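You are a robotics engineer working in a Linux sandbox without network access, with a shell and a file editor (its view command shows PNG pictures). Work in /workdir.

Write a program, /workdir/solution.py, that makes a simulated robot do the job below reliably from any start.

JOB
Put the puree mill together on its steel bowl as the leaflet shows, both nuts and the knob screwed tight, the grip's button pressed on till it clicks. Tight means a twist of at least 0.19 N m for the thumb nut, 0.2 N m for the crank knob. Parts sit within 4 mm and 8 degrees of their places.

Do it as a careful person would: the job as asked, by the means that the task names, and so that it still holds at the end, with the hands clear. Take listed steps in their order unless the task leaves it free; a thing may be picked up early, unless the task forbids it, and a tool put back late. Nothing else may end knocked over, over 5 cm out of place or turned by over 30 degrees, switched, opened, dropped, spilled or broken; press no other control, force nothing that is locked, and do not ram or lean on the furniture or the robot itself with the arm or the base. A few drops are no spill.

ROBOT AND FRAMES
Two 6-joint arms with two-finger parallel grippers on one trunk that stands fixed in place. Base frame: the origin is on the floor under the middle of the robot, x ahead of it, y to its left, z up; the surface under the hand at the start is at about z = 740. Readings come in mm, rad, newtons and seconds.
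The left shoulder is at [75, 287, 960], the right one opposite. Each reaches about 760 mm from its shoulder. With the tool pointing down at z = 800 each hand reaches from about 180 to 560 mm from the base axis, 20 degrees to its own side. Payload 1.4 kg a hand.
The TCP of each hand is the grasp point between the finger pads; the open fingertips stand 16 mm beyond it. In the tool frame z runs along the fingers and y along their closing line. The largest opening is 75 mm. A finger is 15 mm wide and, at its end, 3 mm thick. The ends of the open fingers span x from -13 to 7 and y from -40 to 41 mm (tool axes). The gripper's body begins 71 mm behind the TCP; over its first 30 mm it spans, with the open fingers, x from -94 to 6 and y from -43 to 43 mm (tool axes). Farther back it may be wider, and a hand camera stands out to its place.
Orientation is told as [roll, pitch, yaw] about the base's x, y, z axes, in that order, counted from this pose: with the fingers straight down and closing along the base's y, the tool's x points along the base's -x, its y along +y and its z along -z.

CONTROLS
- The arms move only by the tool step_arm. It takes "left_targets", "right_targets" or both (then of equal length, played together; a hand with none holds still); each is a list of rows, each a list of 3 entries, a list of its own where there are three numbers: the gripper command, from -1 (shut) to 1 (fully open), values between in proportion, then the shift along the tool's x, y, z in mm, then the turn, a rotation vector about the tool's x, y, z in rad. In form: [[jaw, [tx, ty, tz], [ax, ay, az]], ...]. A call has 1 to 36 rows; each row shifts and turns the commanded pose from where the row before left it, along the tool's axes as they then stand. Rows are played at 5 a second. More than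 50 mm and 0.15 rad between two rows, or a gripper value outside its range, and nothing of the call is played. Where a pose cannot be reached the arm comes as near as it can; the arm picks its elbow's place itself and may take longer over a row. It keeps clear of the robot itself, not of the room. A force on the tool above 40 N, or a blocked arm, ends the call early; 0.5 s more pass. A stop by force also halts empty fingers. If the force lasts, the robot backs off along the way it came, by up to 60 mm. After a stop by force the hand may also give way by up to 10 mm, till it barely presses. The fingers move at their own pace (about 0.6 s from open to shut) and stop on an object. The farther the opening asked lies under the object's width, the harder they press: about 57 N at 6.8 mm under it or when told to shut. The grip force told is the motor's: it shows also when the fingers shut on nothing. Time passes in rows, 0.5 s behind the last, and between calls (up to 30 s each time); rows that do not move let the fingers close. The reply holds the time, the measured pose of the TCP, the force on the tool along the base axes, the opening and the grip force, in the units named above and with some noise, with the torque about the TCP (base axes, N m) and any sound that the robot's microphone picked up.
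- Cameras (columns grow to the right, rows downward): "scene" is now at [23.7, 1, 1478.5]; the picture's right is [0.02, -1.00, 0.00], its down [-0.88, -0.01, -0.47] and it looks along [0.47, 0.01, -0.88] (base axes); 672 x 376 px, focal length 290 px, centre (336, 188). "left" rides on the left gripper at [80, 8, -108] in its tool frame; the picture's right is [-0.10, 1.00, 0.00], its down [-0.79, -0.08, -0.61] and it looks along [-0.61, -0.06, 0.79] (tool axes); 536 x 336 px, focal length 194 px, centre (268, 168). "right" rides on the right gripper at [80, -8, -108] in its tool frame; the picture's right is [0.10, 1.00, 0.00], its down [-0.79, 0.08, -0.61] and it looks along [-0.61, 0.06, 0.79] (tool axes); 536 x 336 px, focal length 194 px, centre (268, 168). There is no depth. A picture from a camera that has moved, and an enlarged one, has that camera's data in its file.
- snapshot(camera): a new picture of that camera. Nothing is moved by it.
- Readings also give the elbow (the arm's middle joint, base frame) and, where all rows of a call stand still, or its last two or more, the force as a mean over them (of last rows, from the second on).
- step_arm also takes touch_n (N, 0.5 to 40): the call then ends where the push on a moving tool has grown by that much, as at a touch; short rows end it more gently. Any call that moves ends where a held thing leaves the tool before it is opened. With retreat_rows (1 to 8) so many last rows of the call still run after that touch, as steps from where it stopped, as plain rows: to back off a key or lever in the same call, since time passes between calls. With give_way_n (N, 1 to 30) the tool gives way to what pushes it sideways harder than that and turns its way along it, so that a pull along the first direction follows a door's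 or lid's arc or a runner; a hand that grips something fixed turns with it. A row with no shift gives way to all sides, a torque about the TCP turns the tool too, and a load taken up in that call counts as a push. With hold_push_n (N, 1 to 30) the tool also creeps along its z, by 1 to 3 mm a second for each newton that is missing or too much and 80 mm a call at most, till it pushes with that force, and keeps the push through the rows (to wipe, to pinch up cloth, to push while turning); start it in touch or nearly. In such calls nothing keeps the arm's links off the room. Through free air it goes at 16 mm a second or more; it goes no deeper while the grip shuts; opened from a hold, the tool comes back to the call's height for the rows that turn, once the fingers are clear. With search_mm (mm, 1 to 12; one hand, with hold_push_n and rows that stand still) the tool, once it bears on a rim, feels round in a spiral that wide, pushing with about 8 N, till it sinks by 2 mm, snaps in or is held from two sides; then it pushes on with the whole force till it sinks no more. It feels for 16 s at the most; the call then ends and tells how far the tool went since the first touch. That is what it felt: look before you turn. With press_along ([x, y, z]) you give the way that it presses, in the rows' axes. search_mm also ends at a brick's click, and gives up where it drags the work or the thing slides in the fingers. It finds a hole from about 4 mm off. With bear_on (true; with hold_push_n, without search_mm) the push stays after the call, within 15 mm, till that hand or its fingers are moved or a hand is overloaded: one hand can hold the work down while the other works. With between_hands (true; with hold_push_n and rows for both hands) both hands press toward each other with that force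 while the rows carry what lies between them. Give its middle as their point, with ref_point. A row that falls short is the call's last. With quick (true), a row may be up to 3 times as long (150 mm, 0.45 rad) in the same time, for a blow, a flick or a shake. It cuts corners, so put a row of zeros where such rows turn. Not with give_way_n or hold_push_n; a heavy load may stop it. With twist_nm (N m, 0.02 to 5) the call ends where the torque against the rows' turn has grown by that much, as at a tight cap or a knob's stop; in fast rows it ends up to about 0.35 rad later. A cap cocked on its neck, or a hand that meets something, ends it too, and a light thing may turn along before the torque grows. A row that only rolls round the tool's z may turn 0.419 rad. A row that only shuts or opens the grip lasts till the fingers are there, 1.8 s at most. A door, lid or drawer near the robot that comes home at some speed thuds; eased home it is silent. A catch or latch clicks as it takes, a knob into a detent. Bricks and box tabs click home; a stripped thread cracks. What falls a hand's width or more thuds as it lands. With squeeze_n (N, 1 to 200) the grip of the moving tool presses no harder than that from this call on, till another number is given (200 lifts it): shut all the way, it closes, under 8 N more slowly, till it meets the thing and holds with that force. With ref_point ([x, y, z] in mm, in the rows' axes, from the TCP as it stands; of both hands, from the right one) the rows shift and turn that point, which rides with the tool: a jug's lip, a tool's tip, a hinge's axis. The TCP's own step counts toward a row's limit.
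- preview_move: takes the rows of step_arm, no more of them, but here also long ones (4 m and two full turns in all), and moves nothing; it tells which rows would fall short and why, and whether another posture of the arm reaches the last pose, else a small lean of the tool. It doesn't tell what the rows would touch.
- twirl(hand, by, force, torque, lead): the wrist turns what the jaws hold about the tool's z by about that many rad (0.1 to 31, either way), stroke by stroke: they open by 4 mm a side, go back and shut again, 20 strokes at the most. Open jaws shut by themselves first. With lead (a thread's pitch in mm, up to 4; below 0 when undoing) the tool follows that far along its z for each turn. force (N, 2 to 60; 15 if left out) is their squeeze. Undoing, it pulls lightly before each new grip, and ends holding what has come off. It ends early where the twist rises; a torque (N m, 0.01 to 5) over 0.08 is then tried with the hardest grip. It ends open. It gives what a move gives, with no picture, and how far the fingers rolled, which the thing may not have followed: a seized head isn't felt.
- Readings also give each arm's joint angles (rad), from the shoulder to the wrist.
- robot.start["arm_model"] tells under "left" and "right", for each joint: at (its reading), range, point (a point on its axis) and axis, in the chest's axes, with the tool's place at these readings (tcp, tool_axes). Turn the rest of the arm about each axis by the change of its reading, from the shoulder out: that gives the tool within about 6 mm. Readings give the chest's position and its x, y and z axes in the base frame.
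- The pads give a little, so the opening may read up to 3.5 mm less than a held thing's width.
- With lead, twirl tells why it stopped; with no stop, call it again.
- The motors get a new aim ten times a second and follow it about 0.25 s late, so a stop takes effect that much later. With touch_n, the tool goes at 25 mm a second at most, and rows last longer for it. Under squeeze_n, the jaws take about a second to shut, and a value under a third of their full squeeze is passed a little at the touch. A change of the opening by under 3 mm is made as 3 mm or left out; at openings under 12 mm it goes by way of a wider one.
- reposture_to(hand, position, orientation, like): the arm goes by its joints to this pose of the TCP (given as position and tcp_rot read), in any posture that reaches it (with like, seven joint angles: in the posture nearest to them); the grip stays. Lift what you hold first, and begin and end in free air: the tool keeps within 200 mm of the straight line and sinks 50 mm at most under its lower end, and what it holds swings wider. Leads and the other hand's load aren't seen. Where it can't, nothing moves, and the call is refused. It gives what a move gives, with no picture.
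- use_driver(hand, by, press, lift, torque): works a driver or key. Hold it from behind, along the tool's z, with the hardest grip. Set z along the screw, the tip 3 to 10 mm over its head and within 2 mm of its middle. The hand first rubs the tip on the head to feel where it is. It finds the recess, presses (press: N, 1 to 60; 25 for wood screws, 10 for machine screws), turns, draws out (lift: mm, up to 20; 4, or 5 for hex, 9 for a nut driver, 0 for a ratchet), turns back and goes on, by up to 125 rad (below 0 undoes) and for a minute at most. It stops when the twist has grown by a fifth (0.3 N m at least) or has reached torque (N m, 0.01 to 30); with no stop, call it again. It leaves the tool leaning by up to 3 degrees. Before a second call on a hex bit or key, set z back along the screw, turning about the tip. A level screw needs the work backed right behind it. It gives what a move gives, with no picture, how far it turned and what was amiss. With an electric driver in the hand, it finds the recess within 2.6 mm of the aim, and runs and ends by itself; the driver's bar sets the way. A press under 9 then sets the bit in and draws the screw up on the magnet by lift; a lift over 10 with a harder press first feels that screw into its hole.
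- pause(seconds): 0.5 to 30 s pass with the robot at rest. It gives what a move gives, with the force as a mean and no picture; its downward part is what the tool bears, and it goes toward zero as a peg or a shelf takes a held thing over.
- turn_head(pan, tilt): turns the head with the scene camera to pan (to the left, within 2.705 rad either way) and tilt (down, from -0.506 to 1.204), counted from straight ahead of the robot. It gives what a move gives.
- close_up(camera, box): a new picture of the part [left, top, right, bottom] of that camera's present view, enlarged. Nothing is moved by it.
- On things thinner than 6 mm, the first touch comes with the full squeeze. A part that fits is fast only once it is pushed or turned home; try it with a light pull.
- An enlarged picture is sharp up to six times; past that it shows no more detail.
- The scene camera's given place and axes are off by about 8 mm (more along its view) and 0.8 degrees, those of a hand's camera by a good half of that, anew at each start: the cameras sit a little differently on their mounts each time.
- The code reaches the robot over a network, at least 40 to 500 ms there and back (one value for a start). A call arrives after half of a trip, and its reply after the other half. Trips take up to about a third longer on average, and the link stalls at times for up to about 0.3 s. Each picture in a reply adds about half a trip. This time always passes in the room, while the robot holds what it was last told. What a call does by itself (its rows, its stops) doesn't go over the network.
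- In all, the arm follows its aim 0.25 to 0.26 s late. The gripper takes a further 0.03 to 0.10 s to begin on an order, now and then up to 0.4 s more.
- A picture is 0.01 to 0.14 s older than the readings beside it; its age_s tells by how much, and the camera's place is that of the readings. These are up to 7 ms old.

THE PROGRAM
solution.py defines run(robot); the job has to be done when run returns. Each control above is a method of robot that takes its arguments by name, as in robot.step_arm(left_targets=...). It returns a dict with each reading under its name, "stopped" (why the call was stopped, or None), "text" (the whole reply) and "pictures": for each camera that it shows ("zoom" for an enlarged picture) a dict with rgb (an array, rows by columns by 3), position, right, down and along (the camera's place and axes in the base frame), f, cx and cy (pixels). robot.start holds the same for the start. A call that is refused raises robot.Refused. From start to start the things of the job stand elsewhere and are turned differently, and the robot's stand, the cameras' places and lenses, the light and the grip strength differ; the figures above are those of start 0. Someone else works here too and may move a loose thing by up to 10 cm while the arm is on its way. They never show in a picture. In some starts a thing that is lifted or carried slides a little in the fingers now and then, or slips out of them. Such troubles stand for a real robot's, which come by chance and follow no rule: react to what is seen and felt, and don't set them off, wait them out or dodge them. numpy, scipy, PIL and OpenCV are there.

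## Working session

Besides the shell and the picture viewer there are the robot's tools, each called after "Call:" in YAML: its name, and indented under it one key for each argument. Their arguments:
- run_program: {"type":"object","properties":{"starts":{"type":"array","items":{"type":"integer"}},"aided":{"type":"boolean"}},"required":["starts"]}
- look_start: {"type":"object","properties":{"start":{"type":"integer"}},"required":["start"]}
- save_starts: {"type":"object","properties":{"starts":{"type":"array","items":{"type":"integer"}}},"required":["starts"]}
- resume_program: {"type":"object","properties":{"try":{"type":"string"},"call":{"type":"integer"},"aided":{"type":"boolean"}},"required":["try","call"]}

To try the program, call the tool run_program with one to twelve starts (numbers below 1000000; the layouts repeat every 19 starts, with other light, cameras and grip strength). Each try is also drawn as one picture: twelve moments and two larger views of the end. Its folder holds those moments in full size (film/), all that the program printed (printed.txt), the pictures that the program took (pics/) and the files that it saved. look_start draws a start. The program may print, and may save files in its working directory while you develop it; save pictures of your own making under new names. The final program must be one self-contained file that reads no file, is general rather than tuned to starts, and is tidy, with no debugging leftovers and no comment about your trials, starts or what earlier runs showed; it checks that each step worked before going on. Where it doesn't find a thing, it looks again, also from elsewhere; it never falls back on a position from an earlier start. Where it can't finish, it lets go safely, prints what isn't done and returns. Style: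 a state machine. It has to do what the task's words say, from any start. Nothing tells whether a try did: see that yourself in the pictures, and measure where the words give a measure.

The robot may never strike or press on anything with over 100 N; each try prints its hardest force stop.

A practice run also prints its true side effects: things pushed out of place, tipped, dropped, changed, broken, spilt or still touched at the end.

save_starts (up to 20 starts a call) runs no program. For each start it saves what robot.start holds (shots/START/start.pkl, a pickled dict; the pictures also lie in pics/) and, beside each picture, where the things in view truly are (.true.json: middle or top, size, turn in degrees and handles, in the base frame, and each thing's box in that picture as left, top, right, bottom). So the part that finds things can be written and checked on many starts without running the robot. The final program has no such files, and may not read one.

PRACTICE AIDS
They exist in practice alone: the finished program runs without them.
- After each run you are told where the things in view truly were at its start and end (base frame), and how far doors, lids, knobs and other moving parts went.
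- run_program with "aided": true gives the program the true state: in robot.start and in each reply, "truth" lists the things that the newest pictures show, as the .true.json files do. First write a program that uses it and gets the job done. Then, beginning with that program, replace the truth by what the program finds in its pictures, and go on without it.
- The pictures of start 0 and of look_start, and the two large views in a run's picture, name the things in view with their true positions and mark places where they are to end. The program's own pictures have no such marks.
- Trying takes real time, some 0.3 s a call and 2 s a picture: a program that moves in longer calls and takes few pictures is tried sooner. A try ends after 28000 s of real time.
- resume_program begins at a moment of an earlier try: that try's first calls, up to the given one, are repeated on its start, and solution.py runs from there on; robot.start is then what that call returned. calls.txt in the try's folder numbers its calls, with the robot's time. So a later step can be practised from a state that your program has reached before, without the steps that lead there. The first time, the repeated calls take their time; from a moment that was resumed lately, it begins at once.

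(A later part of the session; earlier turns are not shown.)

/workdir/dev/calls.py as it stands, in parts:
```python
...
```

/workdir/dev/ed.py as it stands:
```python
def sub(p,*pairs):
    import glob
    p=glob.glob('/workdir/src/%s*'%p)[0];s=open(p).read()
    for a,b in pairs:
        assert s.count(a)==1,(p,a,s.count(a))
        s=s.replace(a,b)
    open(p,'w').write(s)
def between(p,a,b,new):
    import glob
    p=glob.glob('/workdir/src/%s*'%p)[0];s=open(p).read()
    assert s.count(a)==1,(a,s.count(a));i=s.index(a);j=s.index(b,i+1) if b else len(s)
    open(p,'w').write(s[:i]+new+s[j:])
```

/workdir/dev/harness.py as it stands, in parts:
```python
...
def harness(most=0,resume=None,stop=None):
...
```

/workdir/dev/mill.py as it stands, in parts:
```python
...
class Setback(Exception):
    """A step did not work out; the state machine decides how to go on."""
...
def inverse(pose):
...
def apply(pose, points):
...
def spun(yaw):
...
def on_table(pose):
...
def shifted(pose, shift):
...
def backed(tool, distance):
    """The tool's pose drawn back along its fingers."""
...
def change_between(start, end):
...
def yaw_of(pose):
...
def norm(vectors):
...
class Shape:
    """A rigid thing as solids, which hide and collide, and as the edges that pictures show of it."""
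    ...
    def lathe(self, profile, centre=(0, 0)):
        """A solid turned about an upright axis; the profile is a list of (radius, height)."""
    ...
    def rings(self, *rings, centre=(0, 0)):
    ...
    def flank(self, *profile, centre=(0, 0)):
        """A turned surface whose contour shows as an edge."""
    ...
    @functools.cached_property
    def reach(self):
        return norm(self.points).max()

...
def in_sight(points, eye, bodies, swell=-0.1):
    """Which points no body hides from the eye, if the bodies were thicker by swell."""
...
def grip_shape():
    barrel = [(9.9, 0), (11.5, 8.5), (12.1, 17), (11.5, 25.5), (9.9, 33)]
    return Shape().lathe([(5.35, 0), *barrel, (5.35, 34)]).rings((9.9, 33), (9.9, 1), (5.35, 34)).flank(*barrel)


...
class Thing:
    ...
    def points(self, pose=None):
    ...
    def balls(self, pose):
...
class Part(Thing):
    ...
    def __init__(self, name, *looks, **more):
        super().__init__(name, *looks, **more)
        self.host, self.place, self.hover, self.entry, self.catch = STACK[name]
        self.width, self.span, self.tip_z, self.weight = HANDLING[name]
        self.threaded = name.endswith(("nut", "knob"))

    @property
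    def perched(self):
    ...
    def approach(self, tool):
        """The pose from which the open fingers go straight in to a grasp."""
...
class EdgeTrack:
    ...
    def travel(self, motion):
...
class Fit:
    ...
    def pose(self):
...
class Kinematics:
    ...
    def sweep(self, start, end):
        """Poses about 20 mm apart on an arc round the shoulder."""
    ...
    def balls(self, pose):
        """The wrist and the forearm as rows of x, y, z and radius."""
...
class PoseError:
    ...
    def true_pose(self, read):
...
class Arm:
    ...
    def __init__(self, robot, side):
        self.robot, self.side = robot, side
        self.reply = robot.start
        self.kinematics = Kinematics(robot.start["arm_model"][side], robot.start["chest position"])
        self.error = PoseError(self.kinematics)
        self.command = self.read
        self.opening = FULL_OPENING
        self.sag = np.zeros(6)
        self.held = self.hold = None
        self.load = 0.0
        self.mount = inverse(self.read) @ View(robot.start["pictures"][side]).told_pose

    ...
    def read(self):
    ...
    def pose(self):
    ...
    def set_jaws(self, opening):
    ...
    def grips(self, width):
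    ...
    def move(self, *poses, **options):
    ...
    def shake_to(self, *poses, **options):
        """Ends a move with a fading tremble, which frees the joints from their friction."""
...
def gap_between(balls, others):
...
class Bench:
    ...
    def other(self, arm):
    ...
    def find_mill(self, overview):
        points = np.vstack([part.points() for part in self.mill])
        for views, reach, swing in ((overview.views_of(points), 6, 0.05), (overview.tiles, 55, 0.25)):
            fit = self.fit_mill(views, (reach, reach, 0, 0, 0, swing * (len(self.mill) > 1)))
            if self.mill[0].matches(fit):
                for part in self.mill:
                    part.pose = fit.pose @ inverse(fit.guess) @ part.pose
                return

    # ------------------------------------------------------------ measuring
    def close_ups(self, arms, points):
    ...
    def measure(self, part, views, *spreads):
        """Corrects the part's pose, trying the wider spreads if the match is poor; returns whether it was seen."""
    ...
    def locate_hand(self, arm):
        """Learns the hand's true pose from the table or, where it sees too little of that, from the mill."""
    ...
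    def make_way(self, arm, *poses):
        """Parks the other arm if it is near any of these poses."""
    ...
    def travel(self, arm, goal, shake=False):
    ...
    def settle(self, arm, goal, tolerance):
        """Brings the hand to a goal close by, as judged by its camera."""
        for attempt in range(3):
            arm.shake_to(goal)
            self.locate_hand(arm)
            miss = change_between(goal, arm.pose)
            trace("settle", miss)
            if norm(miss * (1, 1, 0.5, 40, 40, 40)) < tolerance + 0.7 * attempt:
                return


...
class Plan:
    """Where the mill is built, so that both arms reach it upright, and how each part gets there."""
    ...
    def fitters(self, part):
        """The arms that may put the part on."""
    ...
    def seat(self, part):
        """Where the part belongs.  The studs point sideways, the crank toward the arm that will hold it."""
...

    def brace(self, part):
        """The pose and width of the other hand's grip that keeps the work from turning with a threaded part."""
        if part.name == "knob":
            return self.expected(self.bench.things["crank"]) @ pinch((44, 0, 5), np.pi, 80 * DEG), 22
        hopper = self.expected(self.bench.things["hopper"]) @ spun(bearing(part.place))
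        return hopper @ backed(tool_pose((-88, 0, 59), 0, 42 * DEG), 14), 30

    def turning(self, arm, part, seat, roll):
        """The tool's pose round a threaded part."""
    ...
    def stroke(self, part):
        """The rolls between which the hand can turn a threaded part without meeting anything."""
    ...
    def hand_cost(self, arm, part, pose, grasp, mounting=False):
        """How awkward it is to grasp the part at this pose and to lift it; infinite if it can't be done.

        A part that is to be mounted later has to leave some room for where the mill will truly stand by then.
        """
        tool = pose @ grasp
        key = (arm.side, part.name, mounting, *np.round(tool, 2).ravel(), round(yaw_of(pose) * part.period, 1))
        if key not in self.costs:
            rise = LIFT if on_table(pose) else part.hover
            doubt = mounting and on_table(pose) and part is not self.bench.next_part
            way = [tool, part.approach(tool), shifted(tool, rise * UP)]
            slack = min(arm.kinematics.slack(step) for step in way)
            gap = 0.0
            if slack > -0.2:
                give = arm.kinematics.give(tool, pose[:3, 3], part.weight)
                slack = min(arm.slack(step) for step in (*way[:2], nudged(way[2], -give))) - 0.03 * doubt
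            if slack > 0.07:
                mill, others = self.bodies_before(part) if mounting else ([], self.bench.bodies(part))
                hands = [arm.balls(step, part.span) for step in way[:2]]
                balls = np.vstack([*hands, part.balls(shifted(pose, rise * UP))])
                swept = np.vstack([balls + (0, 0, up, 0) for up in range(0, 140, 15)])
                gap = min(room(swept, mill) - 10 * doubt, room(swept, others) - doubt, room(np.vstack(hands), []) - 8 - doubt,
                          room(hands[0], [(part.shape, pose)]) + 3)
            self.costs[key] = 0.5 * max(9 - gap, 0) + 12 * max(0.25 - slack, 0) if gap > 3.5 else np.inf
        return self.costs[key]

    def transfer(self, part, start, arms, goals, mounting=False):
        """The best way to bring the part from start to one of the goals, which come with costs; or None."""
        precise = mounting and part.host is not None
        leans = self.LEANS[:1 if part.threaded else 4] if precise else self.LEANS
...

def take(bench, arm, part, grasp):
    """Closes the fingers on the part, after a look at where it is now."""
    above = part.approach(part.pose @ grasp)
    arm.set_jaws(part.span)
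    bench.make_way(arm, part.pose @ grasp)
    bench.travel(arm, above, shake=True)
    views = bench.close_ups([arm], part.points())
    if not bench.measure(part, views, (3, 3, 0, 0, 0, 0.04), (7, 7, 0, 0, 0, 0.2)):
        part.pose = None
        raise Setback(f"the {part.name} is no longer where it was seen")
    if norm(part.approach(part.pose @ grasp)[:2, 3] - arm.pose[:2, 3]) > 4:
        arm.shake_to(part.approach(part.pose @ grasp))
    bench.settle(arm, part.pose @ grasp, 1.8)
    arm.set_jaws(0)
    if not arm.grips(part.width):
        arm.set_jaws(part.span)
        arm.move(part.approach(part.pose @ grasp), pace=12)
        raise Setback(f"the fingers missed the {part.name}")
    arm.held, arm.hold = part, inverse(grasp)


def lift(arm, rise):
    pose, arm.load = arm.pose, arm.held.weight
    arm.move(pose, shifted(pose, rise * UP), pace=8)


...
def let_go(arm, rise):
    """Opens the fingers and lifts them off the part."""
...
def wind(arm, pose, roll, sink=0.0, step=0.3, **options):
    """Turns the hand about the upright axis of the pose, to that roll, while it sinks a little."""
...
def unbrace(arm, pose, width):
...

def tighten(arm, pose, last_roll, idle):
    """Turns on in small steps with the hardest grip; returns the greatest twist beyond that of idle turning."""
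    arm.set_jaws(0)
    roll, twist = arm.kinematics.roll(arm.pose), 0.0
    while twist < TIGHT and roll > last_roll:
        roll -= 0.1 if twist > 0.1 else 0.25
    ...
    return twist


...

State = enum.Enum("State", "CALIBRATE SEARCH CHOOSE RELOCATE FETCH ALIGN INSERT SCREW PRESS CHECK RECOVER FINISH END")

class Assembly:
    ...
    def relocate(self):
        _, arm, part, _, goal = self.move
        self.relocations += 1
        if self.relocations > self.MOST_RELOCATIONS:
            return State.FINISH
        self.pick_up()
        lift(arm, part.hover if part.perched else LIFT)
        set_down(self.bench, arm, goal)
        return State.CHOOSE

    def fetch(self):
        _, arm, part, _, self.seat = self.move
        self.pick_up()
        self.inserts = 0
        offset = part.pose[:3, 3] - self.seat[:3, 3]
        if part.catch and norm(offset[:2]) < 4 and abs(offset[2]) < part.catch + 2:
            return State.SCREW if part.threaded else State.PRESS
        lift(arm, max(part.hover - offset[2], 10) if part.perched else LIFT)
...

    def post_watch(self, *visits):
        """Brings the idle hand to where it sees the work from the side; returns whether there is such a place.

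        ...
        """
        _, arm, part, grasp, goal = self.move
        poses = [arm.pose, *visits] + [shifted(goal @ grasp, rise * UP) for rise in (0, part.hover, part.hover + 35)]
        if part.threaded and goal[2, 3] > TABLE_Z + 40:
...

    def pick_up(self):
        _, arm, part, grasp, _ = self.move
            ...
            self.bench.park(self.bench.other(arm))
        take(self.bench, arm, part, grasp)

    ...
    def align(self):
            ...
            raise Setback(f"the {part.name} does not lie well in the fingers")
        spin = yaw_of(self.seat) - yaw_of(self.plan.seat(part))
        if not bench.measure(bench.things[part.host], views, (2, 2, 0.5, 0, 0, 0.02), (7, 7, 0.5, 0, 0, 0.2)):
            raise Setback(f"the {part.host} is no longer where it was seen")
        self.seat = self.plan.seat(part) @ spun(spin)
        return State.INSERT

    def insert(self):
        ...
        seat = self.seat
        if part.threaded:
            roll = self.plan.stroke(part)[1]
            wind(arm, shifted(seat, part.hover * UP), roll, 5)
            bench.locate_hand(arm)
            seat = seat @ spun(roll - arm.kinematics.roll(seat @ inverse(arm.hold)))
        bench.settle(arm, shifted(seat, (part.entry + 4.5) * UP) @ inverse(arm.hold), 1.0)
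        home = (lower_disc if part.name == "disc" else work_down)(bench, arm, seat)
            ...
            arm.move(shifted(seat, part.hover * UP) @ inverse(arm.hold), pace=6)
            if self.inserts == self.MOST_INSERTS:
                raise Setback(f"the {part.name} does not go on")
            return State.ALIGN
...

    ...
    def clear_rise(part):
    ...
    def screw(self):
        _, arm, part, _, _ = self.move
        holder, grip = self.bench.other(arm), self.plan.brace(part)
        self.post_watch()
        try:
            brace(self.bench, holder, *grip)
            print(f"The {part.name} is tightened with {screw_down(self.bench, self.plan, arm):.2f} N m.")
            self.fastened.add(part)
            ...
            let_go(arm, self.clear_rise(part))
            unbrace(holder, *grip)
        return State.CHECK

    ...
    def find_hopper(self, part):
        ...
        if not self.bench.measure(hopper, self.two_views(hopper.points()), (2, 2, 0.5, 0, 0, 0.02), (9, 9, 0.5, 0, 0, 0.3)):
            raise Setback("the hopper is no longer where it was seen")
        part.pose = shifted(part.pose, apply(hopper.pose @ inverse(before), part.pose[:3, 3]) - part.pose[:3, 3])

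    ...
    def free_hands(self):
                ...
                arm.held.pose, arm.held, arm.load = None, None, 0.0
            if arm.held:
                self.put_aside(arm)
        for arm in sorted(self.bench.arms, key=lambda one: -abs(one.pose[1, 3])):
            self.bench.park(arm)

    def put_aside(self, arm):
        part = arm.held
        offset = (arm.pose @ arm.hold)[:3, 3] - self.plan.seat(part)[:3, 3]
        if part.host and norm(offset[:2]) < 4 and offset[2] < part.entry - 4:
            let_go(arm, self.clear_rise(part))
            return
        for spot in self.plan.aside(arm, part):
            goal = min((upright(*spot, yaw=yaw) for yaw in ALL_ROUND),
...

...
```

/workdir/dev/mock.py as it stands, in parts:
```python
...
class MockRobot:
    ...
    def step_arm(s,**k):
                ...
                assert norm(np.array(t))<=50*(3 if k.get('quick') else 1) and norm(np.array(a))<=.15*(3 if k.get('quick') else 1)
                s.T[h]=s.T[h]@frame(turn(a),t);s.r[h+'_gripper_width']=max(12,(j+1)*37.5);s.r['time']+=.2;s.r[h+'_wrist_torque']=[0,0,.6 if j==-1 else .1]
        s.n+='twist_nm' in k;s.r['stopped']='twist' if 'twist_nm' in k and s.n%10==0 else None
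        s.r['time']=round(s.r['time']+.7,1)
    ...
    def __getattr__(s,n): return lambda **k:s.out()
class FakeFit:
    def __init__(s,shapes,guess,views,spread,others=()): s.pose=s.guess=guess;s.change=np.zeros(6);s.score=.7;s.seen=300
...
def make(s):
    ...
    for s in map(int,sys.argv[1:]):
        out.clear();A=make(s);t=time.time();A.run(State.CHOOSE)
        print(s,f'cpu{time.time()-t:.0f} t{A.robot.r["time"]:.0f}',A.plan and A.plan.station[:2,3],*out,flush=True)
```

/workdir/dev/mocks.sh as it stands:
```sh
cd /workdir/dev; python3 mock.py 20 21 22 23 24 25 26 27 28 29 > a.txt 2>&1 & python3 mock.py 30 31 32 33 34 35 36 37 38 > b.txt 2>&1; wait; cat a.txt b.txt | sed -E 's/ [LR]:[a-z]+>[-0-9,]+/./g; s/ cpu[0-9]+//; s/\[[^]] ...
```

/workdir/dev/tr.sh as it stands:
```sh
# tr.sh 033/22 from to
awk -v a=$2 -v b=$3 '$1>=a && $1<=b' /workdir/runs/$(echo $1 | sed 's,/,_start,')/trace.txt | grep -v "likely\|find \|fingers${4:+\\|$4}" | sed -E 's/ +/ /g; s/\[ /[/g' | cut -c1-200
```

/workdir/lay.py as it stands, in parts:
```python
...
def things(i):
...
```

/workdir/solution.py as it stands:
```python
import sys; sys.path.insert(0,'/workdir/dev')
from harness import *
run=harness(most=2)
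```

```bash
cd /workdir && cat > /tmp/e.py <<'E'
import sys;sys.path.insert(0,'/workdir/dev')
from ed import *
sub('35',('''    barrel = [(9.9, 0), (11.5, 8.5), (12.1, 17), (11.5, 25.5), (9.9, 33)]
    return Shape().lathe([(5.35, 0), *barrel, (5.35, 34)]).rings((9.9, 33), (9.9, 1), (5.35, 34)).flank(*barrel)''',
'''    barrel = [(9.7, 0), (11.9, 9), (11.9, 25), (9.7, 34)]
    return Shape().lathe([(5.35, 0), *barrel, (5.35, 34)]).rings((9.7, 34), (9.7, 0), (5.35, 34)).flank(*barrel)'''),
('''        self.threaded = name.endswith(("nut", "knob"))
''','''        self.threaded = name.endswith(("nut", "knob"))
        self.missed_at = None
'''))
sub('50',('''        self.held = self.hold = None
''','''        self.held = self.hold = self.brace = None
'''))
sub('60',('''        for attempt in range(3):
            arm.shake_to(goal)
            self.locate_hand(arm)
            miss = change_between(goal, arm.pose)
''','''        sag = arm.sag
        for attempt in range(3):
            arm.shake_to(goal)
            if norm((arm.sag - sag)[:3]) > 10:
                arm.sag = sag
                arm.move(backed(arm.pose, 10), pace=8)
                raise Setback(f"something blocks the {arm.side} hand")
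            self.locate_hand(arm)
            miss = change_between(goal, arm.pose)
'''),
('''                for part in self.mill:
                    part.pose = fit.pose @ inverse(fit.guess) @ part.pose
                return
''','''                for part in self.parts:
                    if part.mounted or part.perched:
                        part.pose = fit.pose @ inverse(fit.guess) @ part.pose
                return
'''))
sub('70',('''            self.costs[key] = 0.5 * max(9 - gap, 0) + 12 * max(0.25 - slack, 0) if gap > 3.5 else np.inf
        return self.costs[key]
''','''            self.costs[key] = 0.5 * max(9 - gap, 0) + 12 * max(0.25 - slack, 0) if gap > 3.5 else np.inf
            if gap > 3.5 and on_table(pose):
                eye = apply(way[1], arm.mount[:3, 3])
                self.costs[key] += 6 * np.mean(~in_sight(part.points(pose)[::5], eye, mill + others, 1)) ** 2
        return self.costs[key]
'''))
between('80','def take(','def lift(','''def reach_for(bench, arm, part, grasp):
    """Brings the open fingers round the part, after a look at where it is now.

    Where the hand's camera can't make it out, the place counts once a new search has confirmed it.
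    """
    arm.set_jaws(part.span)
    bench.make_way(arm, part.pose @ grasp)
    bench.travel(arm, part.approach(part.pose @ grasp), shake=True)
    seen = bench.measure(part, bench.close_ups([arm], part.points()), (3, 3, 0, 0, 0, 0.04), (7, 7, 0, 0, 0, 0.2))
    if not seen and (part.missed_at is None or norm(part.pose[:3, 3] - part.missed_at) > 4):
        part.pose, part.missed_at = None, part.pose[:3, 3]
        raise Setback(f"the {part.name} is not seen where it was")
    if norm(part.approach(part.pose @ grasp)[:2, 3] - arm.pose[:2, 3]) > 4:
        arm.shake_to(part.approach(part.pose @ grasp))
    bench.settle(arm, part.pose @ grasp, 1.8)


def close_on(arm, part, grasp):
    arm.set_jaws(0)
    if not arm.grips(part.width):
        arm.set_jaws(part.span)
        arm.move(part.approach(part.pose @ grasp), pace=12)
        raise Setback(f"the fingers missed the {part.name}")
    arm.held, arm.hold = part, inverse(grasp)


''')
between('80','def brace(','def tighten(','''def take_brace(bench, arm, pose, width):
    """Takes hold of the mill, to keep it from turning and from rattling."""
    arm.opening = width + 20
    arm.shake_to(*arm.kinematics.sweep(arm.pose, backed(pose, 70))[::-2][::-1], backed(pose, 40))
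    bench.locate_hand(arm)
    arm.brace = pose, width
    bench.settle(arm, pose, 1.3)
    arm.set_jaws(0)
    if not arm.grips(width):
        raise Setback(f"the {arm.side} hand has no hold on the mill")


def leave_brace(arm):
    if arm.brace:
        (pose, width), arm.brace = arm.brace, None
        arm.set_jaws(width + 20)
        arm.move(backed(pose, 60), pace=12)


''')
sub('90',('FETCH ALIGN INSERT','FETCH ALIGN BRACE INSERT'),
('''State = enum.Enum("State", "CALIBRATE SEARCH CHOOSE RELOCATE FETCH ALIGN BRACE INSERT SCREW PRESS CHECK RECOVER FINISH END")''',
'''State = enum.Enum("State", "CALIBRATE SEARCH CHOOSE RELOCATE FETCH ALIGN BRACE INSERT SCREW PRESS CHECK RECOVER FINISH END")'''),
('''        self.pick_up()
        lift(arm, part.hover if part.perched else LIFT)
''','''        self.reach()
        close_on(arm, part, grasp)
        lift(arm, part.hover if part.perched else LIFT)
'''),('''        _, arm, part, _, goal = self.move
        self.relocations''','''        _, arm, part, grasp, goal = self.move
        self.relocations'''),
('''        _, arm, part, _, self.seat = self.move
        self.pick_up()
        self.inserts = 0
        offset = part.pose[:3, 3] - self.seat[:3, 3]
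        if part.catch and norm(offset[:2]) < 4 and abs(offset[2]) < part.catch + 2:
            return''','''        _, arm, part, grasp, self.seat = self.move
        self.inserts = 0
        self.reach()
        offset = part.pose[:3, 3] - self.seat[:3, 3]
        caught = part.catch and norm(offset[:2]) < 4 and abs(offset[2]) < part.catch + 2
        if caught and part.threaded:
            take_brace(self.bench, self.bench.other(arm), *self.plan.brace(part))
        close_on(arm, part, grasp)
        if caught:
            return'''),
('    def pick_up(self):','    def reach(self):'),('        take(self.bench, arm, part, grasp)','        reach_for(self.bench, arm, part, grasp)'),
('''        spin = yaw_of(self.seat) - yaw_of(self.plan.seat(part))
        if not bench.measure(bench.things[part.host], views, (2, 2, 0.5, 0, 0, 0.02), (7, 7, 0.5, 0, 0, 0.2)):
            raise Setback(f"the {part.host} is no longer where it was seen")
        self.seat = self.plan.seat(part) @ spun(spin)
        return State.INSERT
''','''        self.find_seat(views, 0.5)
        return State.BRACE if part.threaded else State.INSERT

    def find_seat(self, views, height_spread):
        part = self.move.part
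        spin = yaw_of(self.seat) - yaw_of(self.plan.seat(part))
        spreads = (2, 2, height_spread, 0, 0, 0.02), (7, 7, height_spread, 0, 0, 0.2)
        if not self.bench.measure(self.bench.things[part.host], views, *spreads):
            raise Setback(f"the {part.host} is not seen where it was")
        self.seat = self.plan.seat(part) @ spun(spin)

    def brace(self):
        """The idle hand steadies the mill, which may shift it a little."""
        bench, (_, arm, part, _, _) = self.bench, self.move
        take_brace(bench, bench.other(arm), *self.plan.brace(part))
        self.find_seat(bench.close_ups([arm], bench.things[part.host].points()), 0)
        return State.INSERT
'''),
('''            if self.inserts == self.MOST_INSERTS:
''','''            leave_brace(bench.other(arm))
            if self.inserts == self.MOST_INSERTS:
'''),
('''        holder, grip = self.bench.other(arm), self.plan.brace(part)
        self.post_watch()
        try:
            brace(self.bench, holder, *grip)
            print''','''        try:
            print'''),
('''            unbrace(holder, *grip)
''','''        leave_brace(self.bench.other(arm))
'''),
('raise Setback("the hopper is no longer where it was seen")','raise Setback("the hopper is not seen where it was")'),
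('''            if arm.held:
                self.put_aside(arm)
        for arm in sorted''','''            if arm.held and self.is_on_its_seat(arm):
                let_go(arm, self.clear_rise(arm.held))
        for arm in self.bench.arms:
            leave_brace(arm)
        for arm in self.bench.arms:
            if arm.held:
                self.put_aside(arm)
        for arm in sorted'''),
('''    def put_aside(self, arm):
        part = arm.held
        offset = (arm.pose @ arm.hold)[:3, 3] - self.plan.seat(part)[:3, 3]
        if part.host and norm(offset[:2]) < 4 and offset[2] < part.entry - 4:
            let_go(arm, self.clear_rise(part))
            return
''','''    def is_on_its_seat(self, arm):
        offset = (arm.pose @ arm.hold)[:3, 3] - self.plan.seat(arm.held)[:3, 3]
        return arm.held.host and norm(offset[:2]) < 4 and offset[2] < arm.held.entry - 4

    def put_aside(self, arm):
        part = arm.held
'''))
E
python3 /tmp/e.py && cat > /tmp/e2.py <<'E'
s=open('/workdir/dev/mock.py').read()
s=s.replace("s.r[h+'_wrist_torque']=[0,0,.6 if j==-1 else .1]\n","s.r[h+'_wrist_torque']=[0,0,.6 if j==-1 else .1];WATCH(s,h)\n")
s=s.replace("class FakeFit:","""CUR={}
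def WATCH(s,h):
    A=CUR.get('A')
    if not A or not A.move or not os.environ.get('GAP'): return
    L,R=[a.balls(a.error.true_pose(s.T[a.side]),50) for a in A.bench.arms];g=gap_between(L,R);k=A.move.part.name
    if g<CUR['gaps'].get(k,8): CUR['gaps'][k]=round(float(g))
class FakeFit:""")
s=s.replace("A=make(s);t=time.time()","A=make(s);CUR.update(A=A,gaps={});t=time.time()").replace("*out,flush","*out,CUR['gaps'] or '',flush").replace("out.clear();","out.clear();CUR.clear();")
open('/workdir/dev/mock.py','w').write(s)
E
python3 /tmp/e2.py; time GAP=1 sh dev/mocks.sh
```

```text
20 t1016 ...... {'knob': -10};21 t1016 .... {'knob': -10};22 t1015 ...... {'knob': -9};23 t1049 ..... {'knob': -10};24 t1007 ..... R:crank(c11 l0 r-1.8,-1.4) {'knob': -10};25 t958 ... {'knob': -9};26 t1007 ..... {'knob': -9};27 t1005 ..... {'knob': -10};28 t1017 ....(c8 l46 r0.8,0.9). {'knob': -9};29 t940 .(c14 l46 r-1.4,-0.6). {'knob': -9};30 t1025 ..... {'knob': -7};31 t1043 ..... {'knob': -7};32 t975 .... {'knob': -10};33 t1013 ..... {'knob': -8};34 t1020 ..... {'knob': -10};35 t1009 ..... {'knob': -7};36 t1006 ..... {'knob': -9};37 t977 ....(c7 l36 r-0.0,-0.8) {'knob': -7};38 t971 ... {'knob': -7};
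real	7m2.937s
user	13m37.613s
sys	0m0.980s
```

```bash
cd /workdir/dev && sed -i "s/s.T\[a.side\]),50) for a/s.T[a.side]),max(s.r[a.side+'_gripper_width'],a.brace[1] if a.brace else 28)) for a/; s/k=A.move.part.name$/k=A.move.part.name+h[0]+str([a.brace is not None for a in A.bench.arms].count(True))/" mock.py && GAP=1 python3 mock.py 25 & cd /workdir/dev; sleep 1; GAP=1 python3 mock.py 38; wait
```

```text
25 cpu35 t958 [350. -70.] L:lnut>440,300 L:crank>395,390 R:knob>395,-285 {'knobl1': -5, 'knobr1': -6}
38 cpu53 t971 [350.  50.] R:rnut>395,-300 R:knob>290,45 L:knob>365,300 {'knobr1': -5, 'knobl1': -6}
```

```bash
cd /workdir/dev && cat > /tmp/a.py <<'E'
import sys;sys.path.insert(0,'/workdir/dev')
from mock import *
import mock
for s in (25,38):
    A=make(s);b=A.bench;A.plan=P=Plan(b)
    for p in b.parts[:10]: p.pose=P.seat(p);p.mounted=True
    k=b.things['knob'];(arm,)=P.fitters(k);h=b.other(arm);br,w=P.brace(k)
    print(arm.side,P.stroke(k),[P.stroke(b.things[n]) for n in('left nut','right nut')])
    for op,bk in((22,0),(42,0),(42,20)):
      for z in(0,15,27):
        o=[]
        for r in np.linspace(-1.8,1.8,13):
            a=arm.balls(shifted(P.turning(arm,k,P.seat(k),r),z*UP),45);c=h.balls(backed(br,bk),op)
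            d=cdist(a[:,:3],c[:,:3])-a[:,3:]-c[:,3];i,j=np.unravel_index(d.argmin(),d.shape);o.append(f'{d.min():.0f}'+(f'({i-len(a) if i>30 else i},{j-len(c) if j>30 else j})' if d.min()<5 else ''))
        print(op,bk,z,*o)
E
python3 /tmp/a.py
```

```text
right (np.float64(-1.8), np.float64(0.30000000000000004)) [(np.float64(0.44999999999999996), np.float64(1.8)), (np.float64(-1.8), np.float64(1.8))]
22 0 0 15 14 17 22 20 20 19 11 -4(-94,-82) -11(-50,2) -10(-50,1) -7(2,-95) -12(0,-96)
22 0 15 30 29 31 30 27 28 27 12 -4(-46,-94) -11(-94,2) -10(-94,1) -5(2,-95) -9(0,-96)
22 0 27 41 40 42 38 35 31 30 13 -3(-90,-94) -8(-94,2) -7(-94,1) -3(-96,-95) -6(-93,3)
42 0 0 14 16 17 21 23 23 22 8 -1(-94,-82) -11(-50,2) -10(-50,1) -8(3,-95) -9(-49,3)
42 0 15 29 30 31 31 30 30 27 9 -1(-50,-50) -11(-94,2) -10(-94,1) -6(3,-95) -9(-93,3)
42 0 27 41 42 42 38 37 32 30 10 -0(-94,-50) -8(-94,2) -7(-94,1) -3(-96,-95) -6(-93,3)
42 20 0 20 21 23 32 40 40 38 25 1(-50,-130) -3(-50,-132) -5(-50,-131) 2(-50,-129) 3(-49,-132)
42 20 15 32 33 35 42 44 44 44 27 3(-94,-130) -1(-50,-96) -2(-50,-95) 3(-94,-129) 4(-93,-132)
42 20 27 43 44 46 51 49 50 49 29 7 -1(-94,-96) -2(-94,-95) 7 5
left (np.float64(-0.30000000000000004), np.float64(1.8)) [(np.float64(-1.8), np.float64(1.8)), (np.float64(-1.8), np.float64(-0.4500000000000002))]
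22 0 0 -12(3,-95) -8(1,-96) -9(0,-96) -12(-49,1) -5(-93,-81) 10 19 20 20 23 17 14 15
22 0 15 -9(3,-95) -5(1,-96) -9(-93,2) -12(-93,1) -4(-49,-49) 11 27 28 27 30 31 29 29
22 0 27 -6(-94,0) -1(-95,-96) -6(-93,2) -8(-93,1) -3(-93,-49) 12 29 31 35 37 42 40 41
42 0 0 -9(-50,0) -7(0,-96) -9(-49,2) -12(-49,1) -0(-125,-163) 7 22 23 23 21 17 16 14
42 0 15 -9(-94,0) -5(0,-96) -9(-93,2) -12(-93,1) -0(-49,-49) 9 27 30 30 31 31 30 29
42 0 27 -6(-94,0) -4(-95,-96) -6(-93,2) -8(-93,1) 1(-93,-49) 9 29 32 36 38 42 41 41
42 20 0 1(-50,-131) 2(-49,-130) -6(-49,-132) -1(-49,-131) 1(-49,-129) 24 37 40 40 32 24 20 20
42 20 15 3(-94,-131) 4(-93,-130) -3(-49,-96) -0(-49,-95) 3(-93,-129) 26 44 44 44 43 36 33 32
42 20 27 4(-94,-95) 8 -2(-93,-96) 0(-93,-95) 7 27 48 50 49 51 46 43 43
```

```bash
cd /workdir && cat > /tmp/e.py <<'E'
import sys;sys.path.insert(0,'/workdir/dev')
from ed import *
sub('90',('''        """The idle hand steadies the mill, which may shift it a little."""
        bench, (_, arm, part, _, _) = self.bench, self.move
''','''        """Winds the wrist up for screwing.  The idle hand steadies the mill, which may shift it a little."""
        bench, (_, arm, part, _, _) = self.bench, self.move
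        roll = self.plan.stroke(part)[1]
        wind(arm, shifted(self.seat, part.hover * UP), roll)
        self.seat = self.seat @ spun(roll - arm.kinematics.roll(self.seat @ inverse(arm.hold)))
'''),
('''        if part.threaded:
            roll = self.plan.stroke(part)[1]
            wind(arm, shifted(seat, part.hover * UP), roll, 5)
            bench.locate_hand(arm)
            seat = seat @ spun(roll - arm.kinematics.roll(seat @ inverse(arm.hold)))
''',''))
E
python3 /tmp/e.py; cd dev; GAP=1 python3 mock.py 25 & sleep 1; GAP=1 python3 mock.py 38; wait; cd ..; cat > solution.py <<'E'
import sys; sys.path.insert(0,'/workdir/dev')
from harness import *
run=harness(most=1,resume=('/workdir/runs/033_start25',289))
E
```

```text
25 cpu34 t958 [350. -70.] L:lnut>440,300 L:crank>395,390 R:knob>395,-285 
38 cpu50 t971 [350.  50.] R:rnut>395,-300 R:knob>290,45 L:knob>365,300 
```

Call:
resume_program:
  try: "033_start25"
  call: 289
  aided: true

```text
start 25: the program ran to its end; ended at 801 s after 165 calls; force stops 1, the hardest at 141 N; side effects: mill nut1 is still touched; picture: runs/034_start25/film.png
truly, at the start (base frame, mm): mill bowl middle [546.0, 11.0, 777.0], turned -14.0 degrees; mill hopper middle [568.0, 311.0, 782.0], turned 98.0 degrees; sieve disc middle [576.0, -170.0, 757.0], turned 131.0 degrees; mill paddle middle [582.0, -412.0, 788.0], turned -3.0 degrees; mill spring middle [409.0, 110.0, 747.0], turned -75.0 degrees; thrust collar middle [480.0, -290.0, 743.0], turned 92.0 degrees; cross bar middle [362.0, 207.0, 757.0], turned -91.0 degrees; mill crank middle [341.0, 46.0, 767.0], turned -78.0 degrees; wooden grip middle [369.0, -349.0, 757.0], turned 87.0 degrees; thumb nut middle [387.0, -32.0, 747.0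], turned 43.0 degrees; thumb nut middle [454.0, -346.0, 747.0], turned -147.0 degrees; crank knob middle [635.0, -292.0, 747.0], turned 54.0 degrees; grip button middle [456.0, -181.0, 747.0], turned 146.0 degrees; bar rest middle [362.0, 207.0, 747.0], turned -91.0 degrees
truly, at the end (base frame, mm): mill bowl middle [381.0, -48.0, 777.0], turned -62.0 degrees; mill hopper middle [381.0, -48.0, 849.0], turned 92.0 degrees; sieve disc middle [382.0, -45.0, 828.0], turned -166.0 degrees; mill paddle middle [381.0, -49.0, 861.0], turned 40.0 degrees; mill spring middle [380.0, -49.0, 859.0], turned -137.0 degrees; thrust collar middle [380.0, -51.0, 869.0], turned -179.0 degrees; cross bar middle [380.0, -51.0, 876.0], turned -88.0 degrees; wooden grip middle [369.0, -349.0, 757.0], turned 87.0 degrees; thumb nut middle [375.0, 32.0, 897.0], turned 131.0 degrees; thumb nut middle [380.0, -137.0, 905.0], turned -55.0 degrees; crank knob middle [399.0, -285.0, 747.0], turned 63.0 degrees; grip button middle [456.0, -181.0, 747.0], turned 146.0 degrees
[381 t674] The left nut is tightened with 0.39 N m.
[420 t734] Setback: the right arm stopped: stopped in row 2 (left hand): the force on the tool passed its limit at 141 N (the readings are from after the stop); the commanded pose is now the measured one.
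[454 t800] Setback: the hopper is not seen where it was.
end call 454 t800 mounted 8 cpu 25
```

```bash
cd /workdir; sh dev/tr.sh 034/25 289 425 "look" | cut -c1-170; python3 dev/calls.py 034/25 405 423
```

```text
289 517 == ALIGN left left nut
291 526 grips left True 26 24.4 54.1
295 526 hold left nut True [(0.69, 257)] [0.07 -0.29 -0.29 0.17 -0.16 0.01] [362.75 35.86 897.57] -59.6 T[360.0, 36.0] z[897.0, 911.0] yaw-10.0 tilt1
295 526 measure hopper True [(0.64, 721)] [0.27 0.1 0.49 0. 0. -0.3 ] [362.63 -49.12 800.37] 90.0 T[361.0, -49.0] z[800.0, 884.0] yaw91.0 tilt0
295 526 == BRACE left left nut
300 542 settle [-0.13 0.16 -0.71 -0. -0. -0. ]
301 543 grips right True 30 29.5 53.9
303 543 measure hopper True [(0.89, 338)] [-0.03 -0.11 -0. 0. 0. 0.1 ] [362.6 -49.23 800.37] 90.1 T[361.0, -49.0] z[800.0, 884.0] yaw91.0 tilt0
303 543 == INSERT left left nut
305 548 settle [0.59 0.35 -0.7 0. -0. 0. ]
306 552 down 3.8 11.1
307 552 stuck 11.8
310 560 stuck 11.7
313 572 down 2.6 5.7
313 572 grips left True 26 24.4 53.3
313 572 == SCREW left left nut
315 577 stroke 0 False -1.79 0.07 24.4 33.2 None
322 580 measure left nut True [(0.63, 403)] [1.54 1.31 -0.46 -0. -0. 0. ] [365.1 37.91 877.07] 0.0 T[362.0, 38.0] z[877.0, 891.0] yaw-65.0 tilt0
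322 580 nut [2.71 1.14 4.69] [-3.12 -2.92 18.69]
324 587 stroke 1 False -1.8 0.1 24.6 32.6 None
328 595 stroke 2 False -1.79 0.12 24.8 41.4 None
332 603 stroke 3 False -1.79 0.07 24.8 41.9 None
338 606 measure left nut True [(0.69, 399)] [-0.17 0.05 0.33 -0. 0. 0. ] [364.93 37.96 875.67] 0.0 T[362.0, 38.0] z[876.0, 890.0] yaw40.0 tilt0
338 606 nut [2.54 1.19 3.3 ] [-1.34 0.1 18.68]
340 613 stroke 4 False -1.79 0.08 24.6 32.4 None
344 622 stroke 5 False -1.79 0.09 24.5 32.8 None
348 630 stroke 6 False -1.79 0.08 24.5 32.5 None
354 634 measure left nut True [(0.69, 400)] [-0.28 -0.14 0.22 -0. 0. 0. ] [364.65 37.82 874.17] 0.0 T[362.0, 38.0] z[874.0, 888.0] yaw145.0 tilt0
354 634 nut [2.26 1.05 1.8 ] [-1.26 -1.37 19.52]
356 640 stroke 7 False -1.79 0.09 24.6 32.6 None
360 649 stroke 8 False -1.79 0.06 24.8 42.0 None
364 657 stroke 9 False -1.79 0.08 24.8 41.6 None
370 660 measure left nut True [(0.74, 363)] [-0.32 -0.24 0.06 -0. 0. 0. ] [364.32 37.58 872.52] 0.0 T[362.0, 38.0] z[872.0, 886.0] yaw-110.0 tilt0
370 660 nut [1.93 0.81 0.14] [-1.44 -1.47 19.18]
372 666 stroke 10 True -0.34 -0.09 24.4 30.2 stopped in row 9 (left hand): the torque grew by the amount asked; the commanded pose is now the measured one
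378 669 measure left nut True [(0.7, 364)] [-0.32 0.14 -0.13 -0. 0. 0. ] [364. 37.72 872.24] 0.0 T[361.0, 38.0] z[872.0, 886.0] yaw134.0 tilt0
378 669 nut [1.62 0.94 -0.13] [0.52 -2.34 19.21]
380 673 tighten 1.57 0.47 0.08 [-1.52 0.25 -1.87 0.01 0.01 0.07]
380 673 stroke 11 True 1.64 0.47 24.2 53.7 None
381 674 ## The left nut is tightened with 0.39 N m.
386 679 == CHECK left left nut
392 684 measure hopper True [(0.74, 1178)] [1.15 0.79 -0.16 -0. -0. -0.27] [363.75 -48.43 800.21] 89.9 T[363.0, -48.0] z[800.0, 884.0] yaw90.0 tilt0
396 684 measure left nut True [(0.85, 461)] [-0.14 -0.25 0.34 0.02 0.01 0. ] [364.46 37.48 872.3 ] 91.8 T[362.0, 38.0] z[872.0, 886.0] yaw129.0 tilt0
396 684 check left nut [0.52 -0.09 0.09] 0.0 1.9
396 684 ## The left nut is in place.
396 684 == CHOOSE
396 684 == FETCH right right nut 0.7 [395.09 -0.12 760. 0.07 0. 0. -0. ] [345.73 0.5 892.21 1.07 0. 0. 0. ]
402 701 measure right nut True [(0.75, 228)] [0.02 -0. 0. -0. 0. 0. ] [452.21 -347.6 740. ] -3.0 T[454.0, -346.0] z[740.0, 754.0] yaw-147.0 tilt0
404 706 settle [0.43 0.16 -0.46 0. -0. -0. ]
405 708 grips right True 26 24.6 53.8
406 709 == ALIGN right right nut
407 717 grips right True 26 24.6 54.3
411 717 hold right nut True [(0.64, 279)] [-0.04 -0.36 0.32 -0.04 -0.13 -0. ] [361.75 -135.51 899.75] 89.9 T[361.0, -135.0] z[899.0, 913.0] yaw-54.0 tilt0
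411 717 measure hopper True [(0.52, 658)] [0.34 0.04 0.07 -0. 0. -0.11] [364.09 -48.39 800.28] 89.8 T[363.0, -48.0] z[800.0, 884.0] yaw90.0 tilt0
411 717 == BRACE right right nut
416 731 settle [-0.16 -1.22 0.42 0. 0. 0.01]
417 733 grips left True 30 29.4 53.7
419 733 measure hopper True [(0.73, 552)] [0.04 -0.16 -0. 0. -0. 0.67] [364.13 -48.56 800.28] 90.4 T[363.0, -48.0] z[800.0, 884.0] yaw90.0 tilt0
419 733 == INSERT right right nut
420 734 ## Setback: the right arm stopped: stopped in row 2 (left hand): the force on the tool passed its limit at 141 N (the readings are from after the stop); the comma
420 734 == RECOVER
424 748 grips right True 26 24.6 53.8
405 707.7 r 1 jaw 0 [ 454.4 -345.4  758.6] [ 0.01  0.01 -0.01] F [-1.2  0.3 -0.3] T [-0.02  0.    0.02] 24.6 53.8  
406 709.3 r 5 jaw 0 [ 451.8 -345.1  779.6] [ 0.01  0.02 -0.01] F [-5.7 -0.1 -0.2] T [ 0.02 -0.05 -0.03] 24.6 53.6  
407 717.0 r 35 jaw 0 [ 362.9 -134.2  917.8] [ 0.02 -0.01  1.61] F [ 0.4 -0.4 -0.6] T [0.03 0.03 0.  ] 24.6 54.3  
412 720.1 r 3 jaw 0 [ 364.8 -133.6  917.2] [ 0.01 -0.03  2.34] F [-4.6 -2.3 -2. ] T [ 0.01 -0.11 -0.05] 24.6 53.5  
413 726.5 l 29 jaw 50 [355.8  70.9 905.4] [-0.05 -0.74 -1.44] F [0.8 0.  0. ] T [-0.01  0.    0.01] 50.0 0.1  
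415 731.3 l 19 jaw 50 [356.4  45.9 873.3] [-0.06 -0.74 -1.45] F [-0.3 -0.9  1.1] T [-0.01 -0.04 -0.02] 50.0 0.1  
417 732.7 l 1 jaw 0 [356.6  46.  873.3] [-0.06 -0.74 -1.45] F [-1.5 -0.5 -0.4] T [-0.02 -0.15 -0.03] 29.4 53.7  
420 734.5 r 18 jaw 0 [ 364.2 -132.7  916.4] [ 0.01 -0.03  2.34] F [3.2 1.8 0.5] T [-0.06  0.04  0.08] 24.6 54.2  stopped in row 2 (left hand): the force on the tool passed its limit a
421 735.5 l 1 jaw 50 [368.4  52.  883.7] [-0.01 -0.75 -1.46] F [0.8 1.1 0.9] T [-0.02 -0.04  0.  ] 50.3 0.1  
422 737.2 l 6 jaw 50 [358.8  92.7 919.9] [-0.04 -0.73 -1.45] F [-0.4 -1.2 -3.4] T [ 0.02 -0.06  0.08] 50.3 0.0  
423 745.1 r 36 jaw 0 [ 440.6 -345.8  777. ] [0.01 0.01 0.04] F [-1.1  0.8 -0.2] T [-0.01  0.02 -0.04] 24.6 53.7  
```

```bash
cd /workdir && python3 dev/hist.py 034/25 hopper bowl disc| awk '$1>=295' | cut -c1-100 | tail -42; sh dev/tr.sh 034/25 440 460 | cut -c1-170; python3 dev/calls.py 034/25 444 460;  python3 dev/pics.py 034/25 416 419 451 453
```

```text
304 548.0 mill bowl [363.0, -47.0, 777.0] -76.0 0 [740.0, 814.0]
304 548.0 mill hopper [363.0, -48.0, 842.0] 90.0 0 [800.0, 885.0]
304 548.0 sieve disc [363.0, -48.0, 821.0] -168.0 0 [803.0, 838.0]
420 734.5 mill bowl [381.0, -48.0, 777.0] -63.0 0 [740.0, 814.0]
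420 734.5 mill hopper [382.0, -42.0, 857.0] 93.0 2 [812.0, 903.0]
420 734.5 sieve disc [383.0, -43.0, 836.0] -165.0 2 [816.0, 856.0]
421 735.5 mill hopper [381.0, -48.0, 849.0] 92.0 8 [791.0, 908.0]
421 735.5 sieve disc [382.0, -45.0, 828.0] -166.0 8 [800.0, 857.0]
444 785 look right 601 [0.43 -0.62 0.37 0.03 0.04 -0.07]
445 785 measure right nut True [(0.74, 228)] [0.01 -0.13 0. -0. 0. 0. ] [443.59 -346.54 740. ] 0.0 T[445.0, -345.0] z[740.0, 754.0] yaw-143.0 tilt0
447 790 look right 594 [-0.44 0.78 0.02 0.09 -0.02 0.11]
447 790 settle [0.19 -0.27 0.36 -0. 0. 0. ]
448 792 grips right True 26 24.6 53.8
449 793 == ALIGN right right nut
450 800 grips right True 26 24.6 54.6
451 800 look left 89 [0.14 0.38 -0.59 -0.07 0.02 0.07]
453 800 look right 160 [0.05 0.43 0.03 -0.01 0.07 -0. ]
454 800 hold right nut True [(0.73, 272)] [0.02 -0.26 -0.27 -0.1 -0.17 0.01] [380.66 -137.87 898.59] 87.8 T[380.0, -137.0] z[898.0, 912.0] yaw-55.0 tilt0
454 800 measure hopper False [(0.22, 569), (0.22, 568)] [0. 0. 0. 0. 0. 0.] [384.06 -52.1 800.28] 87.8 T[381.0, -48.0] z[791.0, 908.0] yaw92.0 tilt8
454 800 ## Setback: the hopper is not seen where it was.
454 800 == FINISH right right nut
446 789.6 r 18 jaw 42 [ 445.6 -345.9  759.2] [0.01 0.01 0.04] F [1.1 0.2 0.4] T [-0.03  0.04 -0.01] 41.6 0.0  
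448 791.5 r 1 jaw 0 [ 445.5 -346.2  759.2] [0.01 0.01 0.04] F [0.2 0.2 0.4] T [ 0.    0.02 -0.01] 24.6 53.8  
449 793.1 r 5 jaw 0 [ 444.2 -346.1  781.1] [0.01 0.02 0.04] F [ 1.   0.4 -4.4] T [-0.02 -0.07  0.01] 24.6 53.8  
450 800.4 r 33 jaw 0 [ 381.7 -136.7  917.7] [ 0.01 -0.01  1.58] F [0.1 1.  0.4] T [0.02 0.   0.01] 24.6 54.6  
```

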